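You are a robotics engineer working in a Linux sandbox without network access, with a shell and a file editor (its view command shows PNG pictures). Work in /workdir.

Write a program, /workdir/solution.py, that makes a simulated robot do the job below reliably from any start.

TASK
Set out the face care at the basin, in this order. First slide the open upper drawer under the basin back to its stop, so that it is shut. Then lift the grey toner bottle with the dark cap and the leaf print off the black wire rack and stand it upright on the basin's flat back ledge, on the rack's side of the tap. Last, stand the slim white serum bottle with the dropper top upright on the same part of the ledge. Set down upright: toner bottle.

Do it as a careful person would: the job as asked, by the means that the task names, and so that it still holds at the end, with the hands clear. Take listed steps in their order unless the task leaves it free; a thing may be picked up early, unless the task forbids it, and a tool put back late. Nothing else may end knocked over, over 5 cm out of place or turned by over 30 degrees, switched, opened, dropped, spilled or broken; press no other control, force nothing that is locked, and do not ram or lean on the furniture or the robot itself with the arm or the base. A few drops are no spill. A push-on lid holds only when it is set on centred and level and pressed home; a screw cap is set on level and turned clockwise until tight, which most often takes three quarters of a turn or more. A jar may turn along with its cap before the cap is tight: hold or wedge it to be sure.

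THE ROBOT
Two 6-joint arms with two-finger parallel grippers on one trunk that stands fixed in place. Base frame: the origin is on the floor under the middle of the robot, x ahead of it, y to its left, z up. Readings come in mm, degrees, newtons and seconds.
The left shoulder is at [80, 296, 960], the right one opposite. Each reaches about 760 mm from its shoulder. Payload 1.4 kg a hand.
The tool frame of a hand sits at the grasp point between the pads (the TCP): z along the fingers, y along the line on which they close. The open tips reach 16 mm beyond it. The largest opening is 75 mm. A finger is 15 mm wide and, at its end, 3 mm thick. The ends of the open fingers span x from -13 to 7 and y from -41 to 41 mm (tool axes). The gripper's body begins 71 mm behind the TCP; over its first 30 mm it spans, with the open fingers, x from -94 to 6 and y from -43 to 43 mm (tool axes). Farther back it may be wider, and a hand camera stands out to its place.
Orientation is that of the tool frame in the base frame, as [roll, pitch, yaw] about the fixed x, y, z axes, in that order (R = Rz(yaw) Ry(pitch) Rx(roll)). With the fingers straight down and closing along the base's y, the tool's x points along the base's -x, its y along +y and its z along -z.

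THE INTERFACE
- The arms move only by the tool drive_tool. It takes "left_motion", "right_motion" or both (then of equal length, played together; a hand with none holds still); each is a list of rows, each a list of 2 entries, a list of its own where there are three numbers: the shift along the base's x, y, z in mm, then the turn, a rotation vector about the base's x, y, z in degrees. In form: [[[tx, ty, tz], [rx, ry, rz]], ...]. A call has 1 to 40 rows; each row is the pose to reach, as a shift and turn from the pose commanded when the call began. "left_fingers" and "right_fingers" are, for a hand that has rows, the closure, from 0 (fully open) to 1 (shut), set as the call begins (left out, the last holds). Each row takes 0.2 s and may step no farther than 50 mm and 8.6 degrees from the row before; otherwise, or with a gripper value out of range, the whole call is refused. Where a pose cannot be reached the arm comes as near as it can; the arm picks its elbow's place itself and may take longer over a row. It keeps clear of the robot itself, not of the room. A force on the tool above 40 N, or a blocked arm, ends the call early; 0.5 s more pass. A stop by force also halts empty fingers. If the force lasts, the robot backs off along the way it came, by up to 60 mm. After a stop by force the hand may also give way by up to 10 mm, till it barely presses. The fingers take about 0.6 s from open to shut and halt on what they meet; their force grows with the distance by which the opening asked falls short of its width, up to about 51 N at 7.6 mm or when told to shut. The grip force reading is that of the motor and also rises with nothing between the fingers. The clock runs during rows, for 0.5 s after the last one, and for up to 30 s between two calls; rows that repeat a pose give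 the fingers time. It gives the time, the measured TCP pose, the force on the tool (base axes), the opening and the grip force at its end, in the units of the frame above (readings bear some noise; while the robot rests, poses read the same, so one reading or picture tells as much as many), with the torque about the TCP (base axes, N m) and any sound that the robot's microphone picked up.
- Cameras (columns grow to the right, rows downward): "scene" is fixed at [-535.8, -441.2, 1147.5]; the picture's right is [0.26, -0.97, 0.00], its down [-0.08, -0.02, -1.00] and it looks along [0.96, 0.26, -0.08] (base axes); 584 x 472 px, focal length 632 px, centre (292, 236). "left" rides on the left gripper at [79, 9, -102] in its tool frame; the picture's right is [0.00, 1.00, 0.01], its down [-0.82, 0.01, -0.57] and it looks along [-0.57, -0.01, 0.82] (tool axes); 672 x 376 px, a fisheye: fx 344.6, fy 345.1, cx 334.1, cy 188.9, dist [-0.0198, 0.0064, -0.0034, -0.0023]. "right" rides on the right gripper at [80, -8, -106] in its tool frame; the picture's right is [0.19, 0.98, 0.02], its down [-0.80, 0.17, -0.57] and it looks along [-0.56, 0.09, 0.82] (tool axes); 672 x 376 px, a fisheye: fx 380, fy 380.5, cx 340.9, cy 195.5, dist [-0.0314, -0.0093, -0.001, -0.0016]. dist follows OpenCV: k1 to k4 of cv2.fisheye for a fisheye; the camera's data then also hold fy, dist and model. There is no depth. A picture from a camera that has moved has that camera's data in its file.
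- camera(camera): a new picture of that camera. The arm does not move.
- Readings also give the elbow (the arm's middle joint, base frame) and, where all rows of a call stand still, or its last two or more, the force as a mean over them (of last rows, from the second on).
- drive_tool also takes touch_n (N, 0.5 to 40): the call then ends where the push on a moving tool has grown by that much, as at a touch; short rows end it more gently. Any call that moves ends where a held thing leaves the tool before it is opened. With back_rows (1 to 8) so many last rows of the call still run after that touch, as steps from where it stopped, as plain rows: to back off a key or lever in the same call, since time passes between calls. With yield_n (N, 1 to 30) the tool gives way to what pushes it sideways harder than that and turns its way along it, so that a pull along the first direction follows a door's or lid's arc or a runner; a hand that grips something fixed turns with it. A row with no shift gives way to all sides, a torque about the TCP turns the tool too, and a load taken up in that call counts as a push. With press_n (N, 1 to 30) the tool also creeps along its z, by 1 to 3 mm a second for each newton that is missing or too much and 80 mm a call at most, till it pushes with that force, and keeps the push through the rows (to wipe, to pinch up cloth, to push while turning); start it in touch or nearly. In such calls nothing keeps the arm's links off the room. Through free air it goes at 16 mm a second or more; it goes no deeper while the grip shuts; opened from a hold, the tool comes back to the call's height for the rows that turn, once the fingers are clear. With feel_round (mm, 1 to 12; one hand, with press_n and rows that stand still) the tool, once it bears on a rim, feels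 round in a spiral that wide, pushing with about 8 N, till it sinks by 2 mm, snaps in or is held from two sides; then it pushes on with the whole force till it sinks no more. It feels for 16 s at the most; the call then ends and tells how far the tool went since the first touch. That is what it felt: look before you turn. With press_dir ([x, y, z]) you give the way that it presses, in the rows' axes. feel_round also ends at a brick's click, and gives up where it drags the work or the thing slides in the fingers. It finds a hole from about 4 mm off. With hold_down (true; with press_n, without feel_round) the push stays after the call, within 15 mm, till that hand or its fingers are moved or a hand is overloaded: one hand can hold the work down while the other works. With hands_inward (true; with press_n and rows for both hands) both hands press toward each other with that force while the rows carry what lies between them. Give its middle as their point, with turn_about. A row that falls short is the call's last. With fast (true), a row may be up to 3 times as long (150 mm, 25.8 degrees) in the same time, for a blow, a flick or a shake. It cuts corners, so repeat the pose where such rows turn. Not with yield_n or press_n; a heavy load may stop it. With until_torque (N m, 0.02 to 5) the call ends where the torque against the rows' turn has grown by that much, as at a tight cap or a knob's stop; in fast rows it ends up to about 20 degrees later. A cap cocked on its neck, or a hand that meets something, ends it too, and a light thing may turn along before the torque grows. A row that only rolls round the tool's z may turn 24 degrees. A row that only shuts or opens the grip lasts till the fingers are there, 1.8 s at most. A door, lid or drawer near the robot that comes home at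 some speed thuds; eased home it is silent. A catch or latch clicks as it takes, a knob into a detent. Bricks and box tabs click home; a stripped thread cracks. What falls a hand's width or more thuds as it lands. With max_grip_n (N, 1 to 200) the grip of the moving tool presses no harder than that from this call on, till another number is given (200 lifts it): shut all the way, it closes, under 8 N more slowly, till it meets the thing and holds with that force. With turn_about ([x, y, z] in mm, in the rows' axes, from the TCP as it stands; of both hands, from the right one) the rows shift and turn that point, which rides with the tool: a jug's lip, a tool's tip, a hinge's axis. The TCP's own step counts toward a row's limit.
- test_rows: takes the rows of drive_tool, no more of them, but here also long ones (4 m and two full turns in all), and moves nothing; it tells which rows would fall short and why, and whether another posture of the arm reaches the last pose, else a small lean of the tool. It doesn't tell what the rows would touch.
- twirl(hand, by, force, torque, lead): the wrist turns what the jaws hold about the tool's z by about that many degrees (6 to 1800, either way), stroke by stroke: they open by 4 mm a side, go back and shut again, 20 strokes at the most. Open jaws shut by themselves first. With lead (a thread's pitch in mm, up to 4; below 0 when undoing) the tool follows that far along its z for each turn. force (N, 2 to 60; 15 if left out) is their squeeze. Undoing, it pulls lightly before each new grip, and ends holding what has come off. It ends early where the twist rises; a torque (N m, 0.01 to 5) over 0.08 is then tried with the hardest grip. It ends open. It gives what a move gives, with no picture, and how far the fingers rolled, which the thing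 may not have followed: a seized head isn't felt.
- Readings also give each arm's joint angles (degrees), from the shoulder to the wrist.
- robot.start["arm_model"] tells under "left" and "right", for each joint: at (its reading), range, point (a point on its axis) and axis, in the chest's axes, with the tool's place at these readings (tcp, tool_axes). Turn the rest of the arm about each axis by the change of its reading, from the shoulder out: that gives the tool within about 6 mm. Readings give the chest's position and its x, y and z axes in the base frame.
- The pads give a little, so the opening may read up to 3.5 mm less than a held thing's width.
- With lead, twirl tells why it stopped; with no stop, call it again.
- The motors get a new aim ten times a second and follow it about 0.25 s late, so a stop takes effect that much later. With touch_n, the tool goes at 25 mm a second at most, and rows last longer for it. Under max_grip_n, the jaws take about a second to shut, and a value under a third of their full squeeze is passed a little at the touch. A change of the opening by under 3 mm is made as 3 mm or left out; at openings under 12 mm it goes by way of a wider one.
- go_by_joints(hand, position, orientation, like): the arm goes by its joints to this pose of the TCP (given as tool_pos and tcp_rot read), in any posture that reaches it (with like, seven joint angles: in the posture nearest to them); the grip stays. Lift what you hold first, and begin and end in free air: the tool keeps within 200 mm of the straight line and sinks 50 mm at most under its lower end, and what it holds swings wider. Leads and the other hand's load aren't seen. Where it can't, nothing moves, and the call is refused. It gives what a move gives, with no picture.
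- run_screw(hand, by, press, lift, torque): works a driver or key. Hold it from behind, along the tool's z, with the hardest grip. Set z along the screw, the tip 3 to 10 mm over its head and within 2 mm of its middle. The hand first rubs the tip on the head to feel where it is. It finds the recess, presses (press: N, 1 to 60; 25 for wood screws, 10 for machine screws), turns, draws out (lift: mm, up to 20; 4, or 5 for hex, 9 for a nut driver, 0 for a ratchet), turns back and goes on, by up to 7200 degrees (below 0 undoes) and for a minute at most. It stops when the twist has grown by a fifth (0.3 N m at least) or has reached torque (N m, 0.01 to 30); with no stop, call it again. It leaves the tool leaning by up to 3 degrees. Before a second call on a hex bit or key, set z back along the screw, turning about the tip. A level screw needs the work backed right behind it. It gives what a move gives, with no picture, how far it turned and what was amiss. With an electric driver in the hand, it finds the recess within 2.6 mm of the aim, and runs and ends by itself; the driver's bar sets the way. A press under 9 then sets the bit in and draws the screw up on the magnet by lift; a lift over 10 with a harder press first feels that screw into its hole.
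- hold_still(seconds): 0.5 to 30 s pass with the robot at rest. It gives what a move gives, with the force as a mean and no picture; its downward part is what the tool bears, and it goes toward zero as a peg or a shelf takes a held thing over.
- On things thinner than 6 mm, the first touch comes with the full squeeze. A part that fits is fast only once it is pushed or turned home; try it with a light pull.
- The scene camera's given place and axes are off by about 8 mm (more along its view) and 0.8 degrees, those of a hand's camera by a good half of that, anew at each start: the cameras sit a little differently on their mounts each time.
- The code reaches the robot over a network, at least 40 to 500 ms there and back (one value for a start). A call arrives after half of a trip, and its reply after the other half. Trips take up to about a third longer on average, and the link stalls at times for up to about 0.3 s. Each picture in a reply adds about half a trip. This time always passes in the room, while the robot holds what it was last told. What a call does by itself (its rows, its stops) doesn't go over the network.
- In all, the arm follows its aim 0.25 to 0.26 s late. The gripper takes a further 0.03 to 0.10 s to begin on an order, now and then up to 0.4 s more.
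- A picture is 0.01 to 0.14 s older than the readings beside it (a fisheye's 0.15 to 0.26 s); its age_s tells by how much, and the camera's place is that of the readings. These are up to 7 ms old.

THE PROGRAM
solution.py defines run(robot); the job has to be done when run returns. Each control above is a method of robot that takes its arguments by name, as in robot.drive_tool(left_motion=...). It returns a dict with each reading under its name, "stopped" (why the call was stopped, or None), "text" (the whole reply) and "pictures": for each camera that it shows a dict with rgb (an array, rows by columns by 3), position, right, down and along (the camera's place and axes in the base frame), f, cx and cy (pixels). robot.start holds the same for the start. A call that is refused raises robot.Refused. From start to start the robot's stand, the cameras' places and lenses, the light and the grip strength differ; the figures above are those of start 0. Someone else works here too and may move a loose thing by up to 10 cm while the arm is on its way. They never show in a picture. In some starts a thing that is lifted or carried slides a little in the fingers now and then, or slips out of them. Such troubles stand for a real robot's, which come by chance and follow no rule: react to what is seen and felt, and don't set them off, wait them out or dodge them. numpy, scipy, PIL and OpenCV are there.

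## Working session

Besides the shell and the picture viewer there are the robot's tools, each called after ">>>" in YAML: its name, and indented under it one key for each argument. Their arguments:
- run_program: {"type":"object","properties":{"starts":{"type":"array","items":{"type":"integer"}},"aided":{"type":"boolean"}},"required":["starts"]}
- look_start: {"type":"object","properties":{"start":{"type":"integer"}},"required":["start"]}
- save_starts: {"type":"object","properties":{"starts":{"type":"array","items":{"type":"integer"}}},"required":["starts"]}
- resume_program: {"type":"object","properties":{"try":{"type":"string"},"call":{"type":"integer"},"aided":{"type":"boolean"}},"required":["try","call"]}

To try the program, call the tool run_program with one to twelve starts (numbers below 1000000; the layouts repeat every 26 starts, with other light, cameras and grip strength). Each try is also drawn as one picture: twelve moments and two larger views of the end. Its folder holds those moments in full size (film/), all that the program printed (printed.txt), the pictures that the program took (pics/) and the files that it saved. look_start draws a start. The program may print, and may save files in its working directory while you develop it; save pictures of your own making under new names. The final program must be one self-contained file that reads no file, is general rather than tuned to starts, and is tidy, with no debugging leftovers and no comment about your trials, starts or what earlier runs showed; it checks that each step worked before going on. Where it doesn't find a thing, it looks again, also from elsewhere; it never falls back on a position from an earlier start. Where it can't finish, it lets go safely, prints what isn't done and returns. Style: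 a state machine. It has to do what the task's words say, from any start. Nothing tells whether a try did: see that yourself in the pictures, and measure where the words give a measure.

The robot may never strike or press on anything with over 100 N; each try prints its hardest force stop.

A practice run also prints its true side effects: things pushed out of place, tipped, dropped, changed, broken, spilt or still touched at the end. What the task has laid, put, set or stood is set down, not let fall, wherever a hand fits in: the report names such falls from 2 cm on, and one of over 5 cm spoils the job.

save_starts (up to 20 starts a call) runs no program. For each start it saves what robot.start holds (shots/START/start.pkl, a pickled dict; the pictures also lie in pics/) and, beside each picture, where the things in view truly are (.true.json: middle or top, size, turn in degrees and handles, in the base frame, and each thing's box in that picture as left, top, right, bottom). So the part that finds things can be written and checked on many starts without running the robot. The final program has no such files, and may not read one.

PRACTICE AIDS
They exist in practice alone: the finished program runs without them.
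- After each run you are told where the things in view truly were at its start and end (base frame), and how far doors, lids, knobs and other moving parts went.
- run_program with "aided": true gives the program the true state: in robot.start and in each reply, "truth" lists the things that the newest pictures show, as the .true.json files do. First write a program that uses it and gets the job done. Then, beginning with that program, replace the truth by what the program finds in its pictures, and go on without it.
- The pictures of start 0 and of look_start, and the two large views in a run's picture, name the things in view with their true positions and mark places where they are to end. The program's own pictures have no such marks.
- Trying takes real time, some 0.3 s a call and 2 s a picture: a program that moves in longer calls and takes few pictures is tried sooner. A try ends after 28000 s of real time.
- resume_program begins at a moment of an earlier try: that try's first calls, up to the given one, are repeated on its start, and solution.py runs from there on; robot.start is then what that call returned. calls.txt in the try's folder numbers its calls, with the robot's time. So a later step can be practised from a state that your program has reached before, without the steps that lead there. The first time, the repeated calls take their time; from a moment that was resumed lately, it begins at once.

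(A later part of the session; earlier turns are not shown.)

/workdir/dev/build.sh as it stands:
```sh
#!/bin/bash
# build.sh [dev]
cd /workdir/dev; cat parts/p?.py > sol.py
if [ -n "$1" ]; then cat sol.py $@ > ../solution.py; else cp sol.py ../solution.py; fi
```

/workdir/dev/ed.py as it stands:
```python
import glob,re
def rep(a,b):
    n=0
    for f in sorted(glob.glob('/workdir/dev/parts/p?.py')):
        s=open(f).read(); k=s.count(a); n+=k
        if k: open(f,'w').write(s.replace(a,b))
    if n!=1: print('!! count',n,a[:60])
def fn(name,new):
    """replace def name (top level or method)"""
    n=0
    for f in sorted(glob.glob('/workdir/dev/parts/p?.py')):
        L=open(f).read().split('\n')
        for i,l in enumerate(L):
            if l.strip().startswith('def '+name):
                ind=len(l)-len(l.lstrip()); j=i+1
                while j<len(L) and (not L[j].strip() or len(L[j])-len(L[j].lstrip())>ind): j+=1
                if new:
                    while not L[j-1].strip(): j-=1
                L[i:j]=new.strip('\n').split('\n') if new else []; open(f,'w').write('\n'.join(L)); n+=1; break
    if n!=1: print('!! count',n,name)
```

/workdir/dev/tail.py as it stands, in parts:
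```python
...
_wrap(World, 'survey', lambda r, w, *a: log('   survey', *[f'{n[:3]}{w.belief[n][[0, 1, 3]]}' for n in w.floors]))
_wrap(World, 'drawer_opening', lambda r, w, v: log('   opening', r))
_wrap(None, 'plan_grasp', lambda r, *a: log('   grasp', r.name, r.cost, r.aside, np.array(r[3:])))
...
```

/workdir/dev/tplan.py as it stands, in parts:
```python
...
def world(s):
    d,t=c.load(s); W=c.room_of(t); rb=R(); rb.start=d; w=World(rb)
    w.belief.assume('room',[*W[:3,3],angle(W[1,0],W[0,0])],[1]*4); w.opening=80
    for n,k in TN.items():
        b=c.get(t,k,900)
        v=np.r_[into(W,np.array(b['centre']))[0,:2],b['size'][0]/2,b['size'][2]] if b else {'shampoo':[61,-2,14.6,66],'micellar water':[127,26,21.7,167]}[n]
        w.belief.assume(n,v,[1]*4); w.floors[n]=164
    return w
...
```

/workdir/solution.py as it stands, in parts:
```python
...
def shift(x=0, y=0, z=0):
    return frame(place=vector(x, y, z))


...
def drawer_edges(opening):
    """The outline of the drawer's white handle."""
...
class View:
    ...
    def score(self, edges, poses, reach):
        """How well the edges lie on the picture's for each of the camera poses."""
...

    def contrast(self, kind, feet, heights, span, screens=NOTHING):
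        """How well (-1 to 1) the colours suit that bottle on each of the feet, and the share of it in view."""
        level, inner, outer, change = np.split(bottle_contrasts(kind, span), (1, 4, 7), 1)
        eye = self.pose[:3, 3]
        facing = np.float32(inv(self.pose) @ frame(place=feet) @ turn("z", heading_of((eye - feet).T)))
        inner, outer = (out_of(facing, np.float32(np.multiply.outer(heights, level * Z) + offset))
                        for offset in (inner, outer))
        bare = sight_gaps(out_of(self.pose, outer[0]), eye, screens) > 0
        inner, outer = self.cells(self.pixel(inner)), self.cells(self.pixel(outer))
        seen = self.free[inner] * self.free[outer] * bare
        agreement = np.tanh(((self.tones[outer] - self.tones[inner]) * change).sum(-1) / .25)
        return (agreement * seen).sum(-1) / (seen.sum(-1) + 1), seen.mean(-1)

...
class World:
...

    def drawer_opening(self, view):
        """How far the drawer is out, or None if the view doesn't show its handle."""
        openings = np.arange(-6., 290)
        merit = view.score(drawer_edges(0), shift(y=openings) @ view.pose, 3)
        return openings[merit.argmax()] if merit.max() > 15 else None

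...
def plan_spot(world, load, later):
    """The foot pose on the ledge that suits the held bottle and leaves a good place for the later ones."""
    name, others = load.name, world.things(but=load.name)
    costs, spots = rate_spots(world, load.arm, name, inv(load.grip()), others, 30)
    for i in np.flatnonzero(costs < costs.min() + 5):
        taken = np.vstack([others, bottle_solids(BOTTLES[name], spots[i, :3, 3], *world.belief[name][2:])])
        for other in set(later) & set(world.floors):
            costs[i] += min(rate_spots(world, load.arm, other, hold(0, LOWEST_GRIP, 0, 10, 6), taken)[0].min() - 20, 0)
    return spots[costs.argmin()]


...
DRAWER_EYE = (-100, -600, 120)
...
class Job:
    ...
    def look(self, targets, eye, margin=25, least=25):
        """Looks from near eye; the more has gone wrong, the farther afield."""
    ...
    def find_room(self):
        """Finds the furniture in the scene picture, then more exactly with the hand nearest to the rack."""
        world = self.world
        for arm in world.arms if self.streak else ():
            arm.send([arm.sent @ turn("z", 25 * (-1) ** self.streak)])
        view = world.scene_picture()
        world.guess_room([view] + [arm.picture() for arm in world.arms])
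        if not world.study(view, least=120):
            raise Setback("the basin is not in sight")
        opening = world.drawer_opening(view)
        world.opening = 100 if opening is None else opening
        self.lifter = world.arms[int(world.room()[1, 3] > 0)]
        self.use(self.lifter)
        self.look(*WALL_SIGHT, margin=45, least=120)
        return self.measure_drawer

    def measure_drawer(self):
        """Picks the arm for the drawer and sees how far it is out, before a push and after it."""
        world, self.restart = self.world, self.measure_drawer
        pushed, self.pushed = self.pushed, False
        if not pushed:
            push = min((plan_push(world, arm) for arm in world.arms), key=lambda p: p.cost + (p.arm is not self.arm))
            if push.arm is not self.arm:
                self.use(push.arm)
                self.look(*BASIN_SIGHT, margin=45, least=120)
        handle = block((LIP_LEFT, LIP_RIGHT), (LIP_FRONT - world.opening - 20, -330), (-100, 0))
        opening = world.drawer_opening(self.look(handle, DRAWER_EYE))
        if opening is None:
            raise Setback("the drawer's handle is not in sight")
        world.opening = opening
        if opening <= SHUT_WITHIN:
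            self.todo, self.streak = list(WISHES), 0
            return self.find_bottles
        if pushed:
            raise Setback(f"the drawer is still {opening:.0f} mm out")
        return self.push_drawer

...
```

```bash
cd /workdir/dev && cat > e5.py <<'E'
from ed import *
fn('drawer_opening(','')
rep('''    def contrast(self, kind''','''    def drawer_opening(self):
        """How far the drawer is out, or None if its handle isn't seen."""
        openings = np.arange(-6., 290)
        merit = self.score(drawer_edges(0), shift(y=openings) @ self.pose, 3)
        return openings[merit.argmax()] if merit.max() > 15 else None

    def contrast(self, kind''')
rep('world.drawer_opening(view)','view.drawer_opening()')
rep('world.drawer_opening(self.look(handle, DRAWER_EYE))','self.look(handle, DRAWER_EYE).drawer_opening()')
rep('for other in set(later) & set(world.floors):','for other in later & world.floors.keys():')
E
python3 e5.py; sed -i "s/_wrap(World, 'drawer_opening', lambda r, w, v:/_wrap(View, 'drawer_opening', lambda r, v:/" tail.py; ./build.sh; cd ..; python3 -c "import ast;ast.parse(open('solution.py').read())"; wc -l solution.py; grep -nE "truth|open\(|pickle|imwrite|\.start|print\(|^import|^from" solution.py; awk 'length>120' solution.py | wc -l; grep -n -B3 -A3 "def looks_like" solution.py; md5sum solution.py
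```

```text
1542 solution.py
8:from collections import namedtuple
9:from contextlib import contextmanager
10:from functools import cached_property
12:import cv2
13:import numpy as np
14:from numpy.linalg import inv, norm
15:from scipy.spatial.transform import Rotation
627:        self.window = View(world.robot.start["pictures"][name])
748:        self.robot, self.readings, self.belief = robot, robot.start, Belief()
1289:                print(f"{state.__name__}: {trouble}")
1291:        print("Not done: " + ", ".join(STEPS[step] for step in self.todo) if self.todo else "The job is done.")
1464:            print(f"lift: the {load.name} has slid in the fingers and is put back for a new grip")
0
860-        view.pose = camera()
861-        return agreeing
862-
863:    def looks_like(self, name, view):
864-        """How much the view shows the bottle where it is believed to stand, and the share of it in view."""
865-        foot, radius, height = self.bottle(name)
866-        kind, changes = BOTTLES[name]._replace(radius=radius, height=height), self.random.normal(size=(400, 3))
0467acdfc746ad26d6d45a5591715118  solution.py
```

>>> run_program:
  starts: [112,114,115,116,117,119,120,121,123,126]

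```text
start 112: the program ran to its end; ended at 279 s after 129 calls; force stops 0; side effects: none; picture: runs/022_start112/film.png
truly, at the start (base frame, mm): upper vanity drawer middle [633.0, 4.0, 597.0], slid to 80.0 (shut 0.0, open 290.0); face toner bottle middle [735.0, -437.0, 1070.0], turned -151.0 degrees; basin ledge top [762.0, -346.0, 846.0], turned -132.0 degrees; face serum bottle middle [656.0, -473.0, 1070.0], turned -162.0 degrees; face cleanser bottle pump middle [354.0, -425.0, 698.0], slid to -0.0 (shut 0.0, open 14.0); hair oil bottle pump middle [422.0, -469.0, 706.0], slid to -0.0 (shut 0.0, open 14.0); door handle middle [517.0, 387.0, 1016.0], turned to -0.0 degrees (shut 0.0, open 40.0); pothos vine middle [568.0, -500.0, 833.0], turned to 0.0 degrees (shut -25.0, open 25.0); face toner bottle middle [405.0, -287.0, 621.0], turned -162.0 degrees; hair mask jar middle [377.0, -352.0, 611.0], turned -162.0 degrees; self tan tube middle [477.0, -361.0, 629.0], turned -157.0 degrees; face cleanser pump bottle middle [355.0, -429.0, 608.0], turned -162.0 degrees; mascara middle [459.0, -433.0, 603.0], turned -132.0 degrees; oak door middle [338.0, 607.0, 994.0], turned to 9.0 degrees (shut 0.0, open 100.0); hair oil pump bottle middle [423.0, -474.0, 612.0], turned -172.0 degrees; night cream jar middle [304.0, -378.0, 577.0], turned -132.0 degrees
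truly, at the end (base frame, mm): upper vanity drawer middle [693.0, -49.0, 597.0], slid to -0.0 (shut 0.0, open 290.0); face toner bottle middle [721.0, -367.0, 906.0], turned -101.0 degrees; basin ledge top [762.0, -346.0, 846.0], turned -132.0 degrees; face serum bottle middle [771.0, -313.0, 905.0], turned -155.0 degrees; travel shampoo bottle middle [719.0, -390.0, 1042.0], turned -146.0 degrees; micellar water bottle middle [699.0, -474.0, 1095.0], turned -125.0 degrees; pothos vine middle [568.0, -500.0, 833.0], turned to 0.0 degrees (shut -25.0, open 25.0); pothos vine middle [570.0, -499.0, 1101.0], turned to 0.0 degrees (shut -25.0, open 25.0); door handle middle [517.0, 387.0, 1016.0], turned to -0.0 degrees (shut 0.0, open 40.0); basin mixer collar middle [880.0, -216.0, 958.0], turned to 90.0 degrees (shut 0.0, open 90.0); basin tap lever middle [881.0, -214.0, 985.0], turned to -0.0 degrees (shut 0.0, open 25.0); basin plug middle [767.0, -118.0, 784.0], slid to -0.0 (shut 0.0, open 18.0); oak door middle [338.0, 607.0, 994.0], turned to 9.0 degrees (shut 0.0, open 100.0); hair oil bottle pump middle [422.0, -469.0, 706.0], slid to -0.0 (shut 0.0, open 14.0); self tan tube middle [477.0, -361.0, 629.0], turned -157.0 degrees; votive candle middle [780.0, -485.0, 1239.0], turned -96.0 degrees
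truly, parts that move: upper vanity drawer slides from 0 (shut) to 290 (open) mm: 80 at the start, -0 to 80 on the way, -0 at the end; face cleanser bottle pump slides from 0 (shut) to 14 (open) mm: -0 at the start, -0 to -0 on the way, -0 at the end; hair oil bottle pump slides from 0 (shut) to 14 (open) mm: -0 at the start, -0 to -0 on the way, -0 at the end; door handle turns from 0 (shut) to 40 (open) degrees: -0 at the start, -0 to -0 on the way, -0 at the end; pothos vine turns from -25 (shut) to 25 (open) degrees: 0 at the start, 0 to 0 on the way, 0 at the end; oak door turns from 0 (shut) to 100 (open) degrees: 9 at the start, 9 to 9 on the way, 9 at the end; pothos vine turns from -25 (shut) to 25 (open) degrees: 0 at the start, 0 to 0 on the way, 0 at the end; pothos vine turns from -25 (shut) to 25 (open) degrees: 0 at the start, 0 to 0 on the way, 0 at the end
The job is done.

start 114: the program ran to its end; ended at 301 s after 134 calls; force stops 0; side effects: none; picture: runs/022_start114/film.png
truly, at the start (base frame, mm): upper vanity drawer middle [559.0, 111.0, 602.0], slid to 80.0 (shut 0.0, open 290.0); face toner bottle middle [655.0, -331.0, 1075.0], turned -153.0 degrees; basin ledge top [682.0, -242.0, 850.0], turned -133.0 degrees; face serum bottle middle [571.0, -374.0, 1075.0], turned -146.0 degrees; pothos vine middle [485.0, -392.0, 838.0], turned to 0.0 degrees (shut -25.0, open 25.0); hair oil bottle pump middle [340.0, -359.0, 711.0], slid to -0.0 (shut 0.0, open 14.0); face cleanser bottle pump middle [273.0, -314.0, 703.0], slid to -0.0 (shut 0.0, open 14.0); door handle middle [449.0, 495.0, 1021.0], turned to -0.0 degrees (shut 0.0, open 40.0); pothos vine middle [487.0, -392.0, 1106.0], turned to 0.0 degrees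 (shut -25.0, open 25.0); self tan tube middle [397.0, -252.0, 630.0], turned -158.0 degrees; mascara middle [378.0, -324.0, 607.0], turned -133.0 degrees; hair oil pump bottle middle [341.0, -364.0, 617.0], turned -173.0 degrees; travel shampoo bottle middle [635.0, -285.0, 1049.0], turned 179.0 degrees; hair mask jar middle [297.0, -242.0, 612.0], turned -163.0 degrees; micellar water bottle middle [610.0, -345.0, 1098.0], turned -122.0 degrees; face cleanser pump bottle middle [274.0, -318.0, 613.0], turned -163.0 degrees
truly, at the end (base frame, mm): upper vanity drawer middle [617.0, 56.0, 602.0], slid to -0.0 (shut 0.0, open 290.0); face toner bottle middle [715.0, -206.0, 911.0], turned -145.0 degrees; basin ledge top [682.0, -242.0, 850.0], turned -133.0 degrees; face serum bottle middle [665.0, -239.0, 911.0], turned -145.0 degrees; travel shampoo bottle middle [635.0, -285.0, 1049.0], turned 179.0 degrees; micellar water bottle middle [610.0, -345.0, 1098.0], turned -122.0 degrees; door handle middle [449.0, 495.0, 1021.0], turned to -0.0 degrees (shut 0.0, open 40.0); pothos vine middle [485.0, -392.0, 838.0], turned to 0.0 degrees (shut -25.0, open 25.0); pothos vine middle [487.0, -392.0, 1106.0], turned to 0.0 degrees (shut -25.0, open 25.0); basin mixer collar middle [802.0, -114.0, 962.0], turned to 90.0 degrees (shut 0.0, open 90.0); basin plug middle [691.0, -14.0, 789.0], slid to -0.0 (shut 0.0, open 18.0); basin tap lever middle [803.0, -111.0, 990.0], turned to -0.0 degrees (shut 0.0, open 25.0); self tan tube middle [397.0, -252.0, 630.0], turned -158.0 degrees; hand cream tube middle [642.0, -187.0, 605.0], turned -134.0 degrees; face cleanser bottle pump middle [273.0, -314.0, 703.0], slid to -0.0 (shut 0.0, open 14.0); roll-on middle [680.0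, -148.0, 594.0], turned -157.0 degrees
truly, parts that move: upper vanity drawer slides from 0 (shut) to 290 (open) mm: 80 at the start, -0 to 80 on the way, -0 at the end; pothos vine turns from -25 (shut) to 25 (open) degrees: 0 at the start, 0 to 0 on the way, 0 at the end; hair oil bottle pump slides from 0 (shut) to 14 (open) mm: -0 at the start, -0 to -0 on the way, -0 at the end; face cleanser bottle pump slides from 0 (shut) to 14 (open) mm: -0 at the start, -0 to -0 on the way, -0 at the end; door handle turns from 0 (shut) to 40 (open) degrees: -0 at the start, -0 to -0 on the way, -0 at the end; pothos vine turns from -25 (shut) to 25 (open) degrees: 0 at the start, 0 to 0 on the way, 0 at the end; pothos vine turns from -25 (shut) to 25 (open) degrees: -0 at the start, -0 to -0 on the way, -0 at the end; basin tap lever turns from 0 (shut) to 25 (open) degrees: -0 at the start, -0 to -0 on the way, -0 at the end
The job is done.

start 115: the program ran to its end; ended at 313 s after 126 calls; force stops 0; side effects: none; picture: runs/022_start115/film.png
truly, at the start (base frame, mm): upper vanity drawer middle [506.0, 88.0, 595.0], slid to 80.0 (shut 0.0, open 290.0); face toner bottle middle [604.0, -354.0, 1064.0], turned -153.0 degrees; basin ledge top [631.0, -263.0, 843.0], turned -133.0 degrees; face serum bottle middle [518.0, -393.0, 1067.0], turned -141.0 degrees; pothos vine middle [435.0, -415.0, 830.0], turned to 0.0 degrees (shut -25.0, open 25.0); hair oil bottle pump middle [290.0, -383.0, 704.0], slid to -0.0 (shut 0.0, open 14.0); face cleanser bottle pump middle [222.0, -338.0, 696.0], slid to -0.0 (shut 0.0, open 14.0); door handle middle [395.0, 472.0, 1014.0], turned to -0.0 degrees (shut 0.0, open 40.0); self tan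 tube middle [346.0, -275.0, 629.0], turned -158.0 degrees; pothos vine middle [437.0, -415.0, 1099.0], turned to 0.0 degrees (shut -25.0, open 25.0); hair mask jar middle [246.0, -265.0, 605.0], turned -163.0 degrees; mascara middle [327.0, -347.0, 599.0], turned -133.0 degrees; hair oil pump bottle middle [290.0, -387.0, 610.0], turned -173.0 degrees; face cleanser pump bottle middle [223.0, -342.0, 606.0], turned -163.0 degrees; face toner bottle middle [275.0, -200.0, 613.0], turned -163.0 degrees; travel shampoo bottle middle [589.0, -305.0, 1041.0], turned -160.0 degrees
truly, at the end (base frame, mm): upper vanity drawer middle [565.0, 34.0, 595.0], slid to 0.0 (shut 0.0, open 290.0); face toner bottle middle [674.0, -235.0, 900.0], turned -133.0 degrees; basin ledge top [631.0, -263.0, 843.0], turned -133.0 degrees; face serum bottle middle [616.0, -260.0, 903.0], turned -136.0 degrees; travel shampoo bottle middle [589.0, -305.0, 1041.0], turned -160.0 degrees; door handle middle [395.0, 472.0, 1014.0], turned to -0.0 degrees (shut 0.0, open 40.0); micellar water bottle middle [562.0, -375.0, 1089.0], turned -157.0 degrees; pothos vine middle [435.0, -415.0, 830.0], turned to 0.0 degrees (shut -25.0, open 25.0); basin mixer collar middle [751.0, -135.0, 955.0], turned to 90.0 degrees (shut 0.0, open 90.0); pothos vine middle [437.0, -415.0, 1099.0], turned to 0.0 degrees (shut -25.0, open 25.0); basin tap lever middle [752.0, -133.0, 983.0], turned to -0.0 degrees (shut 0.0, open 25.0); basin plug middle [639.0, -36.0, 782.0], slid to -0.0 (shut 0.0, open 18.0); self tan tube middle [346.0, -275.0, 629.0], turned -158.0 degrees; hand cream tube middle [588.0, -207.0, 596.0], turned -134.0 degrees; roll-on middle [627.0, -168.0, 586.0], turned -157.0 degrees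; face toner bottle middle [275.0, -200.0, 613.0], turned -163.0 degrees
truly, parts that move: upper vanity drawer slides from 0 (shut) to 290 (open) mm: 80 at the start, 0 to 80 on the way, 0 at the end; pothos vine turns from -25 (shut) to 25 (open) degrees: 0 at the start, 0 to 0 on the way, 0 at the end; hair oil bottle pump slides from 0 (shut) to 14 (open) mm: -0 at the start, -0 to -0 on the way, -0 at the end; face cleanser bottle pump slides from 0 (shut) to 14 (open) mm: -0 at the start, -0 to -0 on the way, -0 at the end; door handle turns from 0 (shut) to 40 (open) degrees: -0 at the start, -0 to -0 on the way, -0 at the end; pothos vine turns from -25 (shut) to 25 (open) degrees: 0 at the start, 0 to 0 on the way, 0 at the end; basin tap lever turns from 0 (shut) to 25 (open) degrees: -0 at the start, -0 to -0 on the way, -0 at the end; basin mixer collar turns from 0 (shut) to 90 (open) degrees: 90 at the start, 90 to 90 on the way, 90 at the end
The job is done.

start 116: the program ran to its end; ended at 303 s after 124 calls; force stops 0; side effects: none; picture: runs/022_start116/film.png
truly, at the start (base frame, mm): upper vanity drawer middle [554.0, -45.0, 607.0], slid to 80.0 (shut 0.0, open 290.0); face toner bottle middle [597.0, -496.0, 1077.0], turned -159.0 degrees; basin ledge top [636.0, -409.0, 855.0], turned -139.0 degrees; face serum bottle middle [514.0, -519.0, 1079.0], turned -171.0 degrees; door handle middle [489.0, 350.0, 1026.0], turned to -0.0 degrees (shut 0.0, open 40.0); pothos vine middle [423.0, -536.0, 842.0], turned to 0.0 degrees (shut -25.0, open 25.0); hair oil bottle pump middle [283.0, -487.0, 716.0], slid to -0.0 (shut 0.0, open 14.0); self tan tube middle [351.0, -386.0, 633.0], turned -164.0 degrees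; face toner bottle middle [289.0, -304.0, 631.0], turned -169.0 degrees; face cleanser bottle pump middle [220.0, -434.0, 708.0], slid to -0.0 (shut 0.0, open 14.0); travel shampoo bottle middle [591.0, -448.0, 1052.0], turned 177.0 degrees; basin plug middle [671.0, -184.0, 794.0], slid to -0.0 (shut 0.0, open 18.0); hair mask jar middle [253.0, -365.0, 619.0], turned -169.0 degrees; hand cream tube middle [543.0, -282.0, 609.0], turned -141.0 degrees; mascara middle [324.0, -456.0, 608.0], turned -139.0 degrees; pothos vine middle [425.0, -536.0, 1110.0], turned to 0.0 degrees (shut -25.0, open 25.0)
truly, at the end (base frame, mm): upper vanity drawer middle [606.0, -106.0, 607.0], slid to -0.0 (shut 0.0, open 290.0); face toner bottle middle [678.0, -387.0, 912.0], turned -131.0 degrees; basin ledge top [636.0, -409.0, 855.0], turned -139.0 degrees; face serum bottle middle [631.0, -416.0, 915.0], turned -178.0 degrees; travel shampoo bottle middle [591.0, -448.0, 1052.0], turned 177.0 degrees; door handle middle [489.0, 350.0, 1026.0], turned to -0.0 degrees (shut 0.0, open 40.0); micellar water bottle middle [556.0, -529.0, 1105.0], turned 143.0 degrees; pothos vine middle [423.0, -536.0, 842.0], turned to 0.0 degrees (shut -25.0, open 25.0); pothos vine middle [425.0, -536.0, 1110.0], turned to 0.0 degrees (shut -25.0, open 25.0); basin mixer collar middle [770.0, -296.0, 967.0], turned to 90.0 degrees (shut 0.0, open 90.0); basin tap lever middle [771.0, -294.0, 994.0], turned to -0.0 degrees (shut 0.0, open 25.0); basin plug middle [671.0, -184.0, 794.0], slid to -0.0 (shut 0.0, open 18.0); sea shell middle [699.0, -464.0, 1238.0], turned -152.0 degrees; hair oil bottle pump middle [283.0, -487.0, 716.0], slid to -0.0 (shut 0.0, open 14.0); self tan tube middle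 [351.0, -386.0, 633.0], turned -164.0 degrees; oak door middle [340.0, 591.0, 1003.0], turned to 9.0 degrees (shut 0.0, open 100.0)
truly, parts that move: upper vanity drawer slides from 0 (shut) to 290 (open) mm: 80 at the start, -0 to 80 on the way, -0 at the end; door handle turns from 0 (shut) to 40 (open) degrees: -0 at the start, -0 to -0 on the way, -0 at the end; pothos vine turns from -25 (shut) to 25 (open) degrees: 0 at the start, 0 to 0 on the way, 0 at the end; hair oil bottle pump slides from 0 (shut) to 14 (open) mm: -0 at the start, -0 to -0 on the way, -0 at the end; face cleanser bottle pump slides from 0 (shut) to 14 (open) mm: -0 at the start, -0 to -0 on the way, -0 at the end; basin plug slides from 0 (shut) to 18 (open) mm: -0 at the start, -0 to -0 on the way, -0 at the end; pothos vine turns from -25 (shut) to 25 (open) degrees: 0 at the start, 0 to 0 on the way, 0 at the end; basin tap lever turns from 0 (shut) to 25 (open) degrees: -0 at the start, -0 to -0 on the way, -0 at the end
The job is done.

start 117: the program ran to its end; ended at 279 s after 127 calls; force stops 0; side effects: none; picture: runs/022_start117/film.png
truly, at the start (base frame, mm): upper vanity drawer middle [557.0, 69.0, 605.0], slid to 80.0 (shut 0.0, open 290.0); face toner bottle middle [684.0, -367.0, 1077.0], turned -148.0 degrees; basin ledge top [706.0, -274.0, 853.0], turned -129.0 degrees; face serum bottle middle [603.0, -407.0, 1077.0], turned -155.0 degrees; pothos vine middle [520.0, -438.0, 840.0], turned to 0.0 degrees (shut -25.0, open 25.0); hair oil bottle pump middle [373.0, -416.0, 713.0], slid to -0.0 (shut 0.0, open 14.0); face cleanser bottle pump middle [302.0, -376.0, 705.0], slid to -0.0 (shut 0.0, open 14.0); door handle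 middle [420.0, 444.0, 1023.0], turned to -0.0 degrees (shut 0.0, open 40.0); self tan tube middle [422.0, -305.0, 640.0], turned -154.0 degrees; face toner bottle middle [345.0, -235.0, 624.0], turned -159.0 degrees; hair mask jar middle [322.0, -302.0, 611.0], turned -159.0 degrees; mascara middle [408.0, -378.0, 605.0], turned -129.0 degrees; pothos vine middle [522.0, -438.0, 1108.0], turned to 0.0 degrees (shut -25.0, open 25.0); hair oil pump bottle middle [374.0, -421.0, 620.0], turned -169.0 degrees; face cleanser pump bottle middle [304.0, -380.0, 616.0], turned -159.0 degrees; travel shampoo bottle middle [668.0, -321.0, 1050.0], turned 176.0 degrees
truly, at the end (base frame, mm): upper vanity drawer middle [619.0, 19.0, 605.0], slid to 0.0 (shut 0.0, open 290.0); face toner bottle middle [737.0, -238.0, 912.0], turned -139.0 degrees; basin ledge top [706.0, -274.0, 853.0], turned -129.0 degrees; face serum bottle middle [689.0, -274.0, 913.0], turned -147.0 degrees; travel shampoo bottle middle [668.0, -321.0, 1050.0], turned 176.0 degrees; door handle middle [420.0, 444.0, 1023.0], turned to -0.0 degrees (shut 0.0, open 40.0); micellar water bottle middle [648.0, -394.0, 1099.0], turned -149.0 degrees; pothos vine middle [520.0, -438.0, 840.0], turned to 0.0 degrees (shut -25.0, open 25.0); pothos vine middle [522.0, -438.0, 1108.0], turned to 0.0 degrees (shut -25.0, open 25.0); basin mixer collar middle [816.0, -138.0, 965.0], turned to 90.0 degrees (shut 0.0, open 90.0); basin tap lever middle [817.0, -135.0, 992.0], turned to -0.0 degrees (shut 0.0, open 25.0); basin plug middle [698.0, -46.0, 791.0], slid to -0.0 (shut 0.0, open 18.0); hair oil bottle pump middle [373.0, -416.0, 713.0], slid to -0.0 (shut 0.0, open 14.0); self tan tube middle [422.0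, -305.0, 640.0], turned -154.0 degrees; hand cream tube middle [660.0, -222.0, 611.0], turned -130.0 degrees; oak door middle [228.0, 654.0, 1001.0], turned to 9.0 degrees (shut 0.0, open 100.0)
truly, parts that move: upper vanity drawer slides from 0 (shut) to 290 (open) mm: 80 at the start, 0 to 80 on the way, 0 at the end; pothos vine turns from -25 (shut) to 25 (open) degrees: 0 at the start, 0 to 0 on the way, 0 at the end; hair oil bottle pump slides from 0 (shut) to 14 (open) mm: -0 at the start, -0 to -0 on the way, -0 at the end; face cleanser bottle pump slides from 0 (shut) to 14 (open) mm: -0 at the start, -0 to -0 on the way, -0 at the end; door handle turns from 0 (shut) to 40 (open) degrees: -0 at the start, -0 to -0 on the way, -0 at the end; pothos vine turns from -25 (shut) to 25 (open) degrees: 0 at the start, 0 to 0 on the way, 0 at the end; oak door turns from 0 (shut) to 100 (open) degrees: 9 at the start, 9 to 9 on the way, 9 at the end; pothos vine turns from -25 (shut) to 25 (open) degrees: -0 at the start, -0 to -0 on the way, -0 at the end
The job is done.

start 119: the program ran to its end; ended at 293 s after 130 calls; force stops 0; side effects: none; picture: runs/022_start119/film.png
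truly, at the start (base frame, mm): upper vanity drawer middle [418.0, 38.0, 611.0], slid to 80.0 (shut 0.0, open 290.0); face toner bottle middle [549.0, -397.0, 1083.0], turned -148.0 degrees; basin ledge top [569.0, -304.0, 859.0], turned -128.0 degrees; face serum bottle middle [475.0, -446.0, 1087.0], turned -163.0 degrees; pothos vine middle [385.0, -469.0, 846.0], turned to 0.0 degrees (shut -25.0, open 25.0); hair oil bottle pump middle [237.0, -448.0, 720.0], slid to -0.0 (shut 0.0, open 14.0); face cleanser bottle pump middle [166.0, -408.0, 712.0], slid to -0.0 (shut 0.0, open 14.0); self tan tube middle [285.0, -336.0, 647.0], turned -153.0 degrees; door handle middle [278.0, 412.0, 1030.0], turned to -0.0 degrees (shut 0.0, open 40.0); face toner bottle middle [209.0, -267.0, 631.0], turned -158.0 degrees; travel shampoo bottle middle [530.0, -349.0, 1056.0], turned -109.0 degrees; hair mask jar middle [185.0, -334.0, 617.0], turned -158.0 degrees; mascara middle [272.0, -410.0, 614.0], turned -128.0 degrees; pothos vine middle [387.0, -469.0, 1114.0], turned to 0.0 degrees (shut -25.0, open 25.0); hair oil pump bottle middle [238.0, -452.0, 626.0], turned -168.0 degrees; micellar water bottle middle [508.0, -418.0, 1108.0], turned -147.0 degrees
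truly, at the end (base frame, mm): upper vanity drawer middle [481.0, -12.0, 611.0], slid to -0.0 (shut 0.0, open 290.0); face toner bottle middle [601.0, -267.0, 918.0], turned -118.0 degrees; basin ledge top [569.0, -304.0, 859.0], turned -128.0 degrees; face serum bottle middle [555.0, -322.0, 922.0], turned -171.0 degrees; travel shampoo bottle middle [530.0, -349.0, 1056.0], turned -109.0 degrees; micellar water bottle middle [508.0, -418.0, 1108.0], turned -146.0 degrees; pothos vine middle [385.0, -469.0, 846.0], turned to 0.0 degrees (shut -25.0, open 25.0); basin mixer collar middle [679.0, -167.0, 971.0], turned to 90.0 degrees (shut 0.0, open 90.0); door handle middle [278.0, 412.0, 1030.0], turned to -0.0 degrees (shut 0.0, open 40.0); basin tap lever middle [680.0, -164.0, 998.0], turned to -0.0 degrees (shut 0.0, open 25.0); basin plug middle [560.0, -76.0, 798.0], slid to -0.0 (shut 0.0, open 18.0); pothos vine middle [387.0, -469.0, 1114.0], turned to 0.0 degrees (shut -25.0, open 25.0); hair oil bottle pump middle [237.0, -448.0, 720.0], slid to -0.0 (shut 0.0, open 14.0); self tan tube middle [285.0, -336.0, 647.0], turned -153.0 degrees; sea shell middle [685.0, -318.0, 1241.0], turned 175.0 degrees; face cleanser bottle pump middle [166.0, -408.0, 712.0], slid to -0.0 (shut 0.0, open 14.0)
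truly, parts that move: upper vanity drawer slides from 0 (shut) to 290 (open) mm: 80 at the start, -0 to 80 on the way, -0 at the end; pothos vine turns from -25 (shut) to 25 (open) degrees: 0 at the start, 0 to 0 on the way, 0 at the end; hair oil bottle pump slides from 0 (shut) to 14 (open) mm: -0 at the start, -0 to -0 on the way, -0 at the end; face cleanser bottle pump slides from 0 (shut) to 14 (open) mm: -0 at the start, -0 to -0 on the way, -0 at the end; door handle turns from 0 (shut) to 40 (open) degrees: -0 at the start, -0 to -0 on the way, -0 at the end; pothos vine turns from -25 (shut) to 25 (open) degrees: 0 at the start, 0 to 0 on the way, 0 at the end; basin plug slides from 0 (shut) to 18 (open) mm: -0 at the start, -0 to -0 on the way, -0 at the end; basin tap lever turns from 0 (shut) to 25 (open) degrees: -0 at the start, -0 to -0 on the way, -0 at the end
The job is done.

start 120: the program ran to its end; ended at 369 s after 156 calls; force stops 0; side effects: none; picture: runs/022_start120/film.png
truly, at the start (base frame, mm): upper vanity drawer middle [556.0, 198.0, 594.0], slid to 80.0 (shut 0.0, open 290.0); face toner bottle middle [651.0, -244.0, 1064.0], turned -153.0 degrees; basin ledge top [679.0, -154.0, 842.0], turned -133.0 degrees; face serum bottle middle [570.0, -285.0, 1069.0], turned -150.0 degrees; pothos vine middle [481.0, -304.0, 829.0], turned to 0.0 degrees (shut -25.0, open 25.0); hair oil bottle pump middle [337.0, -271.0, 703.0], slid to -0.0 (shut 0.0, open 14.0); face cleanser bottle pump middle [269.0, -226.0, 695.0], slid to -0.0 (shut 0.0, open 14.0); pothos vine middle [484.0, -304.0, 1097.0], turned to 0.0 degrees (shut -25.0, open 25.0); hair oil pump bottle middle [337.0, -276.0, 609.0],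 turned -173.0 degrees; face cleanser pump bottle middle [270.0, -230.0, 605.0], turned -163.0 degrees; toothpaste tube middle [200.0, -343.0, 618.0], turned 157.0 degrees; mascara middle [374.0, -236.0, 597.0], turned -133.0 degrees; door handle middle [447.0, 583.0, 1013.0], turned to -0.0 degrees (shut 0.0, open 40.0); self tan tube middle [393.0, -164.0, 628.0], turned -158.0 degrees; hair mask jar middle [294.0, -154.0, 603.0], turned -163.0 degrees; lipstick middle [255.0, -372.0, 576.0], turned -133.0 degrees
truly, at the end (base frame, mm): upper vanity drawer middle [615.0, 144.0, 594.0], slid to -0.0 (shut 0.0, open 290.0); face toner bottle middle [704.0, -128.0, 900.0], turned -142.0 degrees; basin ledge top [679.0, -154.0, 842.0], turned -133.0 degrees; face serum bottle middle [626.0, -174.0, 905.0], turned -105.0 degrees; travel shampoo bottle middle [632.0, -196.0, 1040.0], turned -170.0 degrees; micellar water bottle middle [609.0, -268.0, 1090.0], turned -144.0 degrees; pothos vine middle [484.0, -304.0, 1097.0], turned to 0.0 degrees (shut -25.0, open 25.0); pothos vine middle [481.0, -304.0, 829.0], turned to 0.0 degrees (shut -25.0, open 25.0); basin mixer collar middle [799.0, -27.0, 954.0], turned to 90.0 degrees (shut 0.0, open 90.0); basin tap lever middle [800.0, -24.0, 981.0], turned to -0.0 degrees (shut 0.0, open 25.0); basin plug middle [688.0, 73.0, 781.0], slid to -0.0 (shut 0.0, open 18.0); door handle middle [447.0, 583.0, 1013.0], turned to -0.0 degrees (shut 0.0, open 40.0); sea shell middle [766.0, -172.0, 1224.0], turned -165.0 degrees; hair oil bottle pump middle [337.0, -271.0, 703.0], slid to -0.0 (shut 0.0, open 14.0); self tan tube middle [393.0, -164.0, 628.0], turned -158.0 degrees; face cleanser bottle pump middle [269.0,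 -226.0, 695.0], slid to -0.0 (shut 0.0, open 14.0)
truly, parts that move: upper vanity drawer slides from 0 (shut) to 290 (open) mm: 80 at the start, -0 to 80 on the way, -0 at the end; pothos vine turns from -25 (shut) to 25 (open) degrees: 0 at the start, 0 to 0 on the way, 0 at the end; hair oil bottle pump slides from 0 (shut) to 14 (open) mm: -0 at the start, -0 to -0 on the way, -0 at the end; face cleanser bottle pump slides from 0 (shut) to 14 (open) mm: -0 at the start, -0 to -0 on the way, -0 at the end; pothos vine turns from -25 (shut) to 25 (open) degrees: 0 at the start, 0 to 0 on the way, 0 at the end; door handle turns from 0 (shut) to 40 (open) degrees: -0 at the start, -0 to -0 on the way, -0 at the end; basin plug slides from 0 (shut) to 18 (open) mm: -0 at the start, -0 to -0 on the way, -0 at the end; pothos vine turns from -25 (shut) to 25 (open) degrees: -0 at the start, -0 to -0 on the way, -0 at the end
lift: the serum has slid in the fingers and is put back for a new grip
The job is done.

start 121: the program ran to its end; ended at 379 s after 155 calls; force stops 0; side effects: none; picture: runs/022_start121/film.png
truly, at the start (base frame, mm): upper vanity drawer middle [639.0, 34.0, 604.0], slid to 80.0 (shut 0.0, open 290.0); face toner bottle middle [751.0, -405.0, 1074.0], turned -153.0 degrees; basin ledge top [776.0, -313.0, 852.0], turned -131.0 degrees; face serum bottle middle [668.0, -435.0, 1076.0], turned -139.0 degrees; face cleanser bottle pump middle [370.0, -401.0, 704.0], slid to -0.0 (shut 0.0, open 14.0); door handle middle [514.0, 414.0, 1022.0], turned to -0.0 degrees (shut 0.0, open 40.0); hair oil bottle pump middle [439.0, -444.0, 712.0], slid to -0.0 (shut 0.0, open 14.0); pothos vine middle [585.0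, -471.0, 839.0], turned to 0.0 degrees (shut -25.0, open 25.0); face toner bottle middle [417.0, -262.0, 627.0], turned -161.0 degrees; hair mask jar middle [391.0, -328.0, 612.0], turned -161.0 degrees; self tan tube middle [491.0, -334.0, 642.0], turned -156.0 degrees; face cleanser pump bottle middle [371.0, -406.0, 614.0], turned -161.0 degrees; mascara middle [475.0, -407.0, 608.0], turned -131.0 degrees; hair oil pump bottle middle [440.0, -448.0, 618.0], turned -171.0 degrees; night cream jar middle [318.0, -355.0, 584.0], turned -131.0 degrees; hand cream tube middle [291.0, -408.0, 607.0], turned -161.0 degrees
truly, at the end (base frame, mm): upper vanity drawer middle [700.0, -18.0, 604.0], slid to -0.0 (shut 0.0, open 290.0); face toner bottle middle [742.0, -355.0, 909.0], turned -110.0 degrees; basin ledge top [776.0, -313.0, 852.0], turned -131.0 degrees; face serum bottle middle [777.0, -270.0, 911.0], turned -128.0 degrees; travel shampoo bottle middle [724.0, -376.0, 1049.0], turned -178.0 degrees; door handle middle [514.0, 414.0, 1022.0], turned to -0.0 degrees (shut 0.0, open 40.0); micellar water bottle middle [710.0, -448.0, 1102.0], turned -146.0 degrees; pothos vine middle [587.0, -471.0, 1107.0], turned to 0.0 degrees (shut -25.0, open 25.0); pothos vine middle [585.0, -471.0, 839.0], turned to 0.0 degrees (shut -25.0, open 25.0); basin mixer collar middle [891.0, -180.0, 964.0], turned to 90.0 degrees (shut 0.0, open 90.0); basin tap lever middle [892.0, -178.0, 991.0], turned to -0.0 degrees (shut 0.0, open 25.0); basin plug middle [776.0, -85.0, 790.0], slid to -0.0 (shut 0.0, open 18.0); oak door middle [330.0, 630.0, 1000.0], turned to 9.0 degrees (shut 0.0, open 100.0); hair oil bottle pump middle [439.0, -444.0, 712.0], slid to -0.0 (shut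 0.0, open 14.0); self tan tube middle [491.0, -334.0, 642.0], turned -156.0 degrees; sea shell middle [885.0, -314.0, 1249.0], turned -40.0 degrees
truly, parts that move: upper vanity drawer slides from 0 (shut) to 290 (open) mm: 80 at the start, -0 to 80 on the way, -0 at the end; face cleanser bottle pump slides from 0 (shut) to 14 (open) mm: -0 at the start, -0 to -0 on the way, -0 at the end; door handle turns from 0 (shut) to 40 (open) degrees: -0 at the start, -0 to -0 on the way, -0 at the end; hair oil bottle pump slides from 0 (shut) to 14 (open) mm: -0 at the start, -0 to -0 on the way, -0 at the end; pothos vine turns from -25 (shut) to 25 (open) degrees: 0 at the start, 0 to 0 on the way, 0 at the end; pothos vine turns from -25 (shut) to 25 (open) degrees: 0 at the start, 0 to 0 on the way, 0 at the end; oak door turns from 0 (shut) to 100 (open) degrees: 9 at the start, 9 to 9 on the way, 9 at the end; pothos vine turns from -25 (shut) to 25 (open) degrees: 0 at the start, 0 to 0 on the way, 0 at the end
The job is done.

start 123: the program ran to its end; ended at 437 s after 160 calls; force stops 0; side effects: none; picture: runs/022_start123/film.png
truly, at the start (base frame, mm): upper vanity drawer middle [669.0, 86.0, 605.0], slid to 80.0 (shut 0.0, open 290.0); face toner bottle middle [777.0, -355.0, 1078.0], turned -151.0 degrees; basin ledge top [803.0, -262.0, 853.0], turned -131.0 degrees; face serum bottle middle [701.0, -388.0, 1078.0], turned -150.0 degrees; face cleanser bottle pump middle [395.0, -346.0, 706.0], slid to -0.0 (shut 0.0, open 14.0); hair oil bottle pump middle [464.0, -390.0, 714.0], slid to -0.0 (shut 0.0, open 14.0); pothos vine middle [610.0, -418.0, 841.0], turned to 0.0 degrees (shut -25.0, open 25.0); hair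 mask jar middle [418.0, -274.0, 617.0], turned -161.0 degrees; face cleanser pump bottle middle [397.0, -351.0, 616.0], turned -161.0 degrees; self tan tube middle [518.0, -281.0, 638.0], turned -156.0 degrees; face toner bottle middle [445.0, -208.0, 621.0], turned -161.0 degrees; hair oil pump bottle middle [465.0, -394.0, 620.0], turned -171.0 degrees; hand cream tube middle [316.0, -352.0, 613.0], turned -161.0 degrees; mascara middle [501.0, -354.0, 607.0], turned -131.0 degrees; night cream jar middle [345.0, -300.0, 584.0], turned -131.0 degrees; toothpaste tube middle [330.0, -466.0, 634.0], turned 159.0 degrees
truly, at the end (base frame, mm): upper vanity drawer middle [729.0, 34.0, 605.0], slid to -0.0 (shut 0.0, open 290.0); face toner bottle middle [766.0, -303.0, 913.0], turned -128.0 degrees; basin ledge top [803.0, -262.0, 853.0], turned -131.0 degrees; face serum bottle middle [775.0, -253.0, 913.0], turned -91.0 degrees; travel shampoo bottle middle [745.0, -333.0, 1050.0], turned 166.0 degrees; micellar water bottle middle [734.0, -402.0, 1101.0], turned -149.0 degrees; pothos vine middle [610.0, -418.0, 841.0], turned to 0.0 degrees (shut -25.0, open 25.0); pothos vine middle [612.0, -418.0, 1109.0], turned to 0.0 degrees (shut -25.0, open 25.0); basin mixer collar middle [919.0, -131.0, 965.0], turned to 90.0 degrees (shut 0.0, open 90.0); basin tap lever middle [920.0, -128.0, 993.0], turned to -0.0 degrees (shut 0.0, open 25.0); basin plug middle [805.0, -35.0, 792.0], slid to -0.0 (shut 0.0, open 18.0); hair oil bottle pump middle [464.0, -390.0, 714.0], slid to -0.0 (shut 0.0, open 14.0); self tan tube middle [518.0, -281.0, 638.0], turned -156.0 degrees; hand cream tube middle [760.0, -209.0, 610.0], turned -133.0 degrees; face cleanser bottle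 pump middle [395.0, -346.0, 706.0], slid to -0.0 (shut 0.0, open 14.0); oak door middle [366.0, 685.0, 1002.0], turned to 9.0 degrees (shut 0.0, open 100.0)
truly, parts that move: upper vanity drawer slides from 0 (shut) to 290 (open) mm: 80 at the start, -0 to 80 on the way, -0 at the end; face cleanser bottle pump slides from 0 (shut) to 14 (open) mm: -0 at the start, -0 to -0 on the way, -0 at the end; hair oil bottle pump slides from 0 (shut) to 14 (open) mm: -0 at the start, -0 to -0 on the way, -0 at the end; pothos vine turns from -25 (shut) to 25 (open) degrees: 0 at the start, 0 to 0 on the way, 0 at the end; pothos vine turns from -25 (shut) to 25 (open) degrees: 0 at the start, 0 to 0 on the way, 0 at the end; pothos vine turns from -25 (shut) to 25 (open) degrees: 0 at the start, 0 to 0 on the way, 0 at the end; pothos vine turns from -25 (shut) to 25 (open) degrees: -0 at the start, -0 to -0 on the way, -0 at the end; oak door turns from 0 (shut) to 100 (open) degrees: 9 at the start, 9 to 9 on the way, 9 at the end
approach: the shampoo does not seem to be where it was
The job is done.

start 126: the program ran to its end; ended at 308 s after 136 calls; force stops 1, the hardest at 40 N; side effects: none; picture: runs/022_start126/film.png
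truly, at the start (base frame, mm): upper vanity drawer middle [495.0, 46.0, 605.0], slid to 80.0 (shut 0.0, open 290.0); face toner bottle middle [554.0, -402.0, 1078.0], turned -157.0 degrees; basin ledge top [589.0, -315.0, 853.0], turned -137.0 degrees; face serum bottle middle [465.0, -421.0, 1081.0], turned -144.0 degrees; pothos vine middle [381.0, -449.0, 840.0], turned to 0.0 degrees (shut -25.0, open 25.0); hair oil bottle pump middle [239.0, -404.0, 714.0], slid to -0.0 (shut 0.0, open 14.0); door handle middle [417.0, 438.0, 1024.0], turned to -0.0 degrees (shut 0.0, open 40.0); face cleanser bottle pump middle [175.0, -353.0, 706.0], slid to -0.0 (shut 0.0, open 14.0); self tan tube middle [304.0, -302.0, 631.0], turned -162.0 degrees; pothos vine middle [383.0, -449.0, 1109.0], turned to 0.0 degrees (shut -25.0, open 25.0); face toner bottle middle [239.0, -221.0, 631.0], turned -167.0 degrees; mascara middle [279.0, -372.0, 609.0], turned -137.0 degrees; travel shampoo bottle middle [542.0, -354.0, 1051.0], turned -135.0 degrees; hair mask jar middle [205.0, -283.0, 614.0], turned -167.0 degrees; hair oil pump bottle middle [239.0, -409.0, 620.0], turned -177.0 degrees; face cleanser pump bottle middle [176.0, -358.0, 616.0], turned -167.0 degrees
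truly, at the end (base frame, mm): upper vanity drawer middle [549.0, -13.0, 605.0], slid to -0.0 (shut 0.0, open 290.0); face toner bottle middle [625.0, -283.0, 914.0], turned -139.0 degrees; basin ledge top [589.0, -315.0, 853.0], turned -137.0 degrees; face serum bottle middle [572.0, -313.0, 917.0], turned -153.0 degrees; travel shampoo bottle middle [542.0, -354.0, 1051.0], turned -135.0 degrees; door handle middle [417.0, 438.0, 1024.0], turned to -0.0 degrees (shut 0.0, open 40.0); micellar water bottle middle [512.0, -423.0, 1099.0], turned -157.0 degrees; pothos vine middle [381.0, -449.0, 840.0], turned to 0.0 degrees (shut -25.0, open 25.0); pothos vine middle [383.0, -449.0, 1109.0], turned to 0.0 degrees (shut -25.0, open 25.0); basin mixer collar middle [719.0, -197.0, 965.0], turned to 90.0 degrees (shut 0.0, open 90.0); basin tap lever middle [721.0, -195.0, 993.0], turned to -0.0 degrees (shut 0.0, open 25.0); basin plug middle [617.0, -89.0, 792.0], slid to -0.0 (shut 0.0, open 18.0); hair oil bottle pump middle [239.0, -404.0, 714.0], slid to -0.0 (shut 0.0, open 14.0); votive candle middle [574.0, -453.0, 1246.0], turned -161.0 degrees; self tan tube middle [304.0, -302.0, 631.0], turned -162.0 degrees; face cleanser bottle pump middle [175.0, -353.0, 706.0], slid to -0.0 (shut 0.0, open 14.0)
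truly, parts that move: upper vanity drawer slides from 0 (shut) to 290 (open) mm: 80 at the start, -0 to 80 on the way, -0 at the end; pothos vine turns from -25 (shut) to 25 (open) degrees: 0 at the start, 0 to 0 on the way, 0 at the end; hair oil bottle pump slides from 0 (shut) to 14 (open) mm: -0 at the start, -0 to -0 on the way, -0 at the end; door handle turns from 0 (shut) to 40 (open) degrees: -0 at the start, -0 to -0 on the way, -0 at the end; face cleanser bottle pump slides from 0 (shut) to 14 (open) mm: -0 at the start, -0 to -0 on the way, -0 at the end; pothos vine turns from -25 (shut) to 25 (open) degrees: 0 at the start, 0 to 0 on the way, 0 at the end; basin tap lever turns from 0 (shut) to 25 (open) degrees: -0 at the start, -0 to -0 on the way, -0 at the end; basin mixer collar turns from 0 (shut) to 90 (open) degrees: 90 at the start, 90 to 90 on the way, 90 at the end
push_drawer: the left arm was stopped: stopped in row 1 (left hand): the force on the tool passed its limit at 40 N (the readings are from after the stop); the commanded pose is now the measured one
The job is done.
```

```bash
cd /workdir && md5sum solution.py && wc -l solution.py && python3 -m py_compile solution.py && grep -nE "truth|open\(|pickle|imwrite|np\.save|np\.load|imread" solution.py; ls; cat dev/chk.py; ls -d */022* */*022* 2>/dev/null
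```

```text
0467acdfc746ad26d6d45a5591715118  solution.py
1542 solution.py
__pycache__
dev
pics
runs
shots
solution.py
start0
import sys,numpy as np
for l in sys.stdin:
    s,lx,ly,lz,yaw,*v=map(float,l.split()); y=np.radians(yaw); R=np.array([[np.cos(y),-np.sin(y)],[np.sin(y),np.cos(y)]]); o=[]
    for n,c,r in (('toner',v[:3],20.5),('serum',v[3:],13.5)):
        p=np.subtract(c[:2],(lx,ly))@R; o.append(f'{n} rim margin {min(80-abs(p[0]),45-abs(p[1]))-r:.0f}, middle {c[2]-lz:.0f} up')
    print(int(s),*o,sep=' | ')
runs/022_start112
runs/022_start112
runs/022_start114
runs/022_start114
runs/022_start115
runs/022_start115
runs/022_start116
runs/022_start116
runs/022_start117
runs/022_start117
runs/022_start119
runs/022_start119
runs/022_start120
runs/022_start120
runs/022_start121
runs/022_start121
runs/022_start123
runs/022_start123
runs/022_start126
runs/022_start126
```

```bash
cd /workdir && find . -maxdepth 3 -path "*022*" | head -60
```

```text
./runs/022_start119
./runs/022_start119/film
./runs/022_start119/calls.txt
./runs/022_start119/solution.py
./runs/022_start119/printed.txt
./runs/022_start119/pics
./runs/022_start119/film.png
./runs/022_start126
./runs/022_start126/film
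./runs/022_start126/calls.txt
./runs/022_start126/solution.py
./runs/022_start126/printed.txt
./runs/022_start126/pics
./runs/022_start126/film.png
./runs/022_start120
./runs/022_start120/film
./runs/022_start120/calls.txt
./runs/022_start120/solution.py
./runs/022_start120/printed.txt
./runs/022_start120/pics
./runs/022_start120/film.png
./runs/022_start114
./runs/022_start114/film
./runs/022_start114/calls.txt
./runs/022_start114/solution.py
./runs/022_start114/printed.txt
./runs/022_start114/pics
./runs/022_start114/film.png
./runs/022_start116
./runs/022_start116/film
./runs/022_start116/calls.txt
./runs/022_start116/solution.py
./runs/022_start116/printed.txt
./runs/022_start116/pics
./runs/022_start116/film.png
./runs/022_start117
./runs/022_start117/film
./runs/022_start117/calls.txt
./runs/022_start117/solution.py
./runs/022_start117/printed.txt
./runs/022_start117/pics
./runs/022_start117/film.png
./runs/022_start115
./runs/022_start115/film
./runs/022_start115/calls.txt
./runs/022_start115/solution.py
./runs/022_start115/printed.txt
./runs/022_start115/pics
./runs/022_start115/film.png
./runs/022_start112
./runs/022_start112/film
./runs/022_start112/calls.txt
./runs/022_start112/solution.py
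./runs/022_start112/printed.txt
./runs/022_start112/pics
./runs/022_start112/film.png
./runs/022_start121
./runs/022_start121/film
./runs/022_start121/calls.txt
./runs/022_start121/solution.py
```

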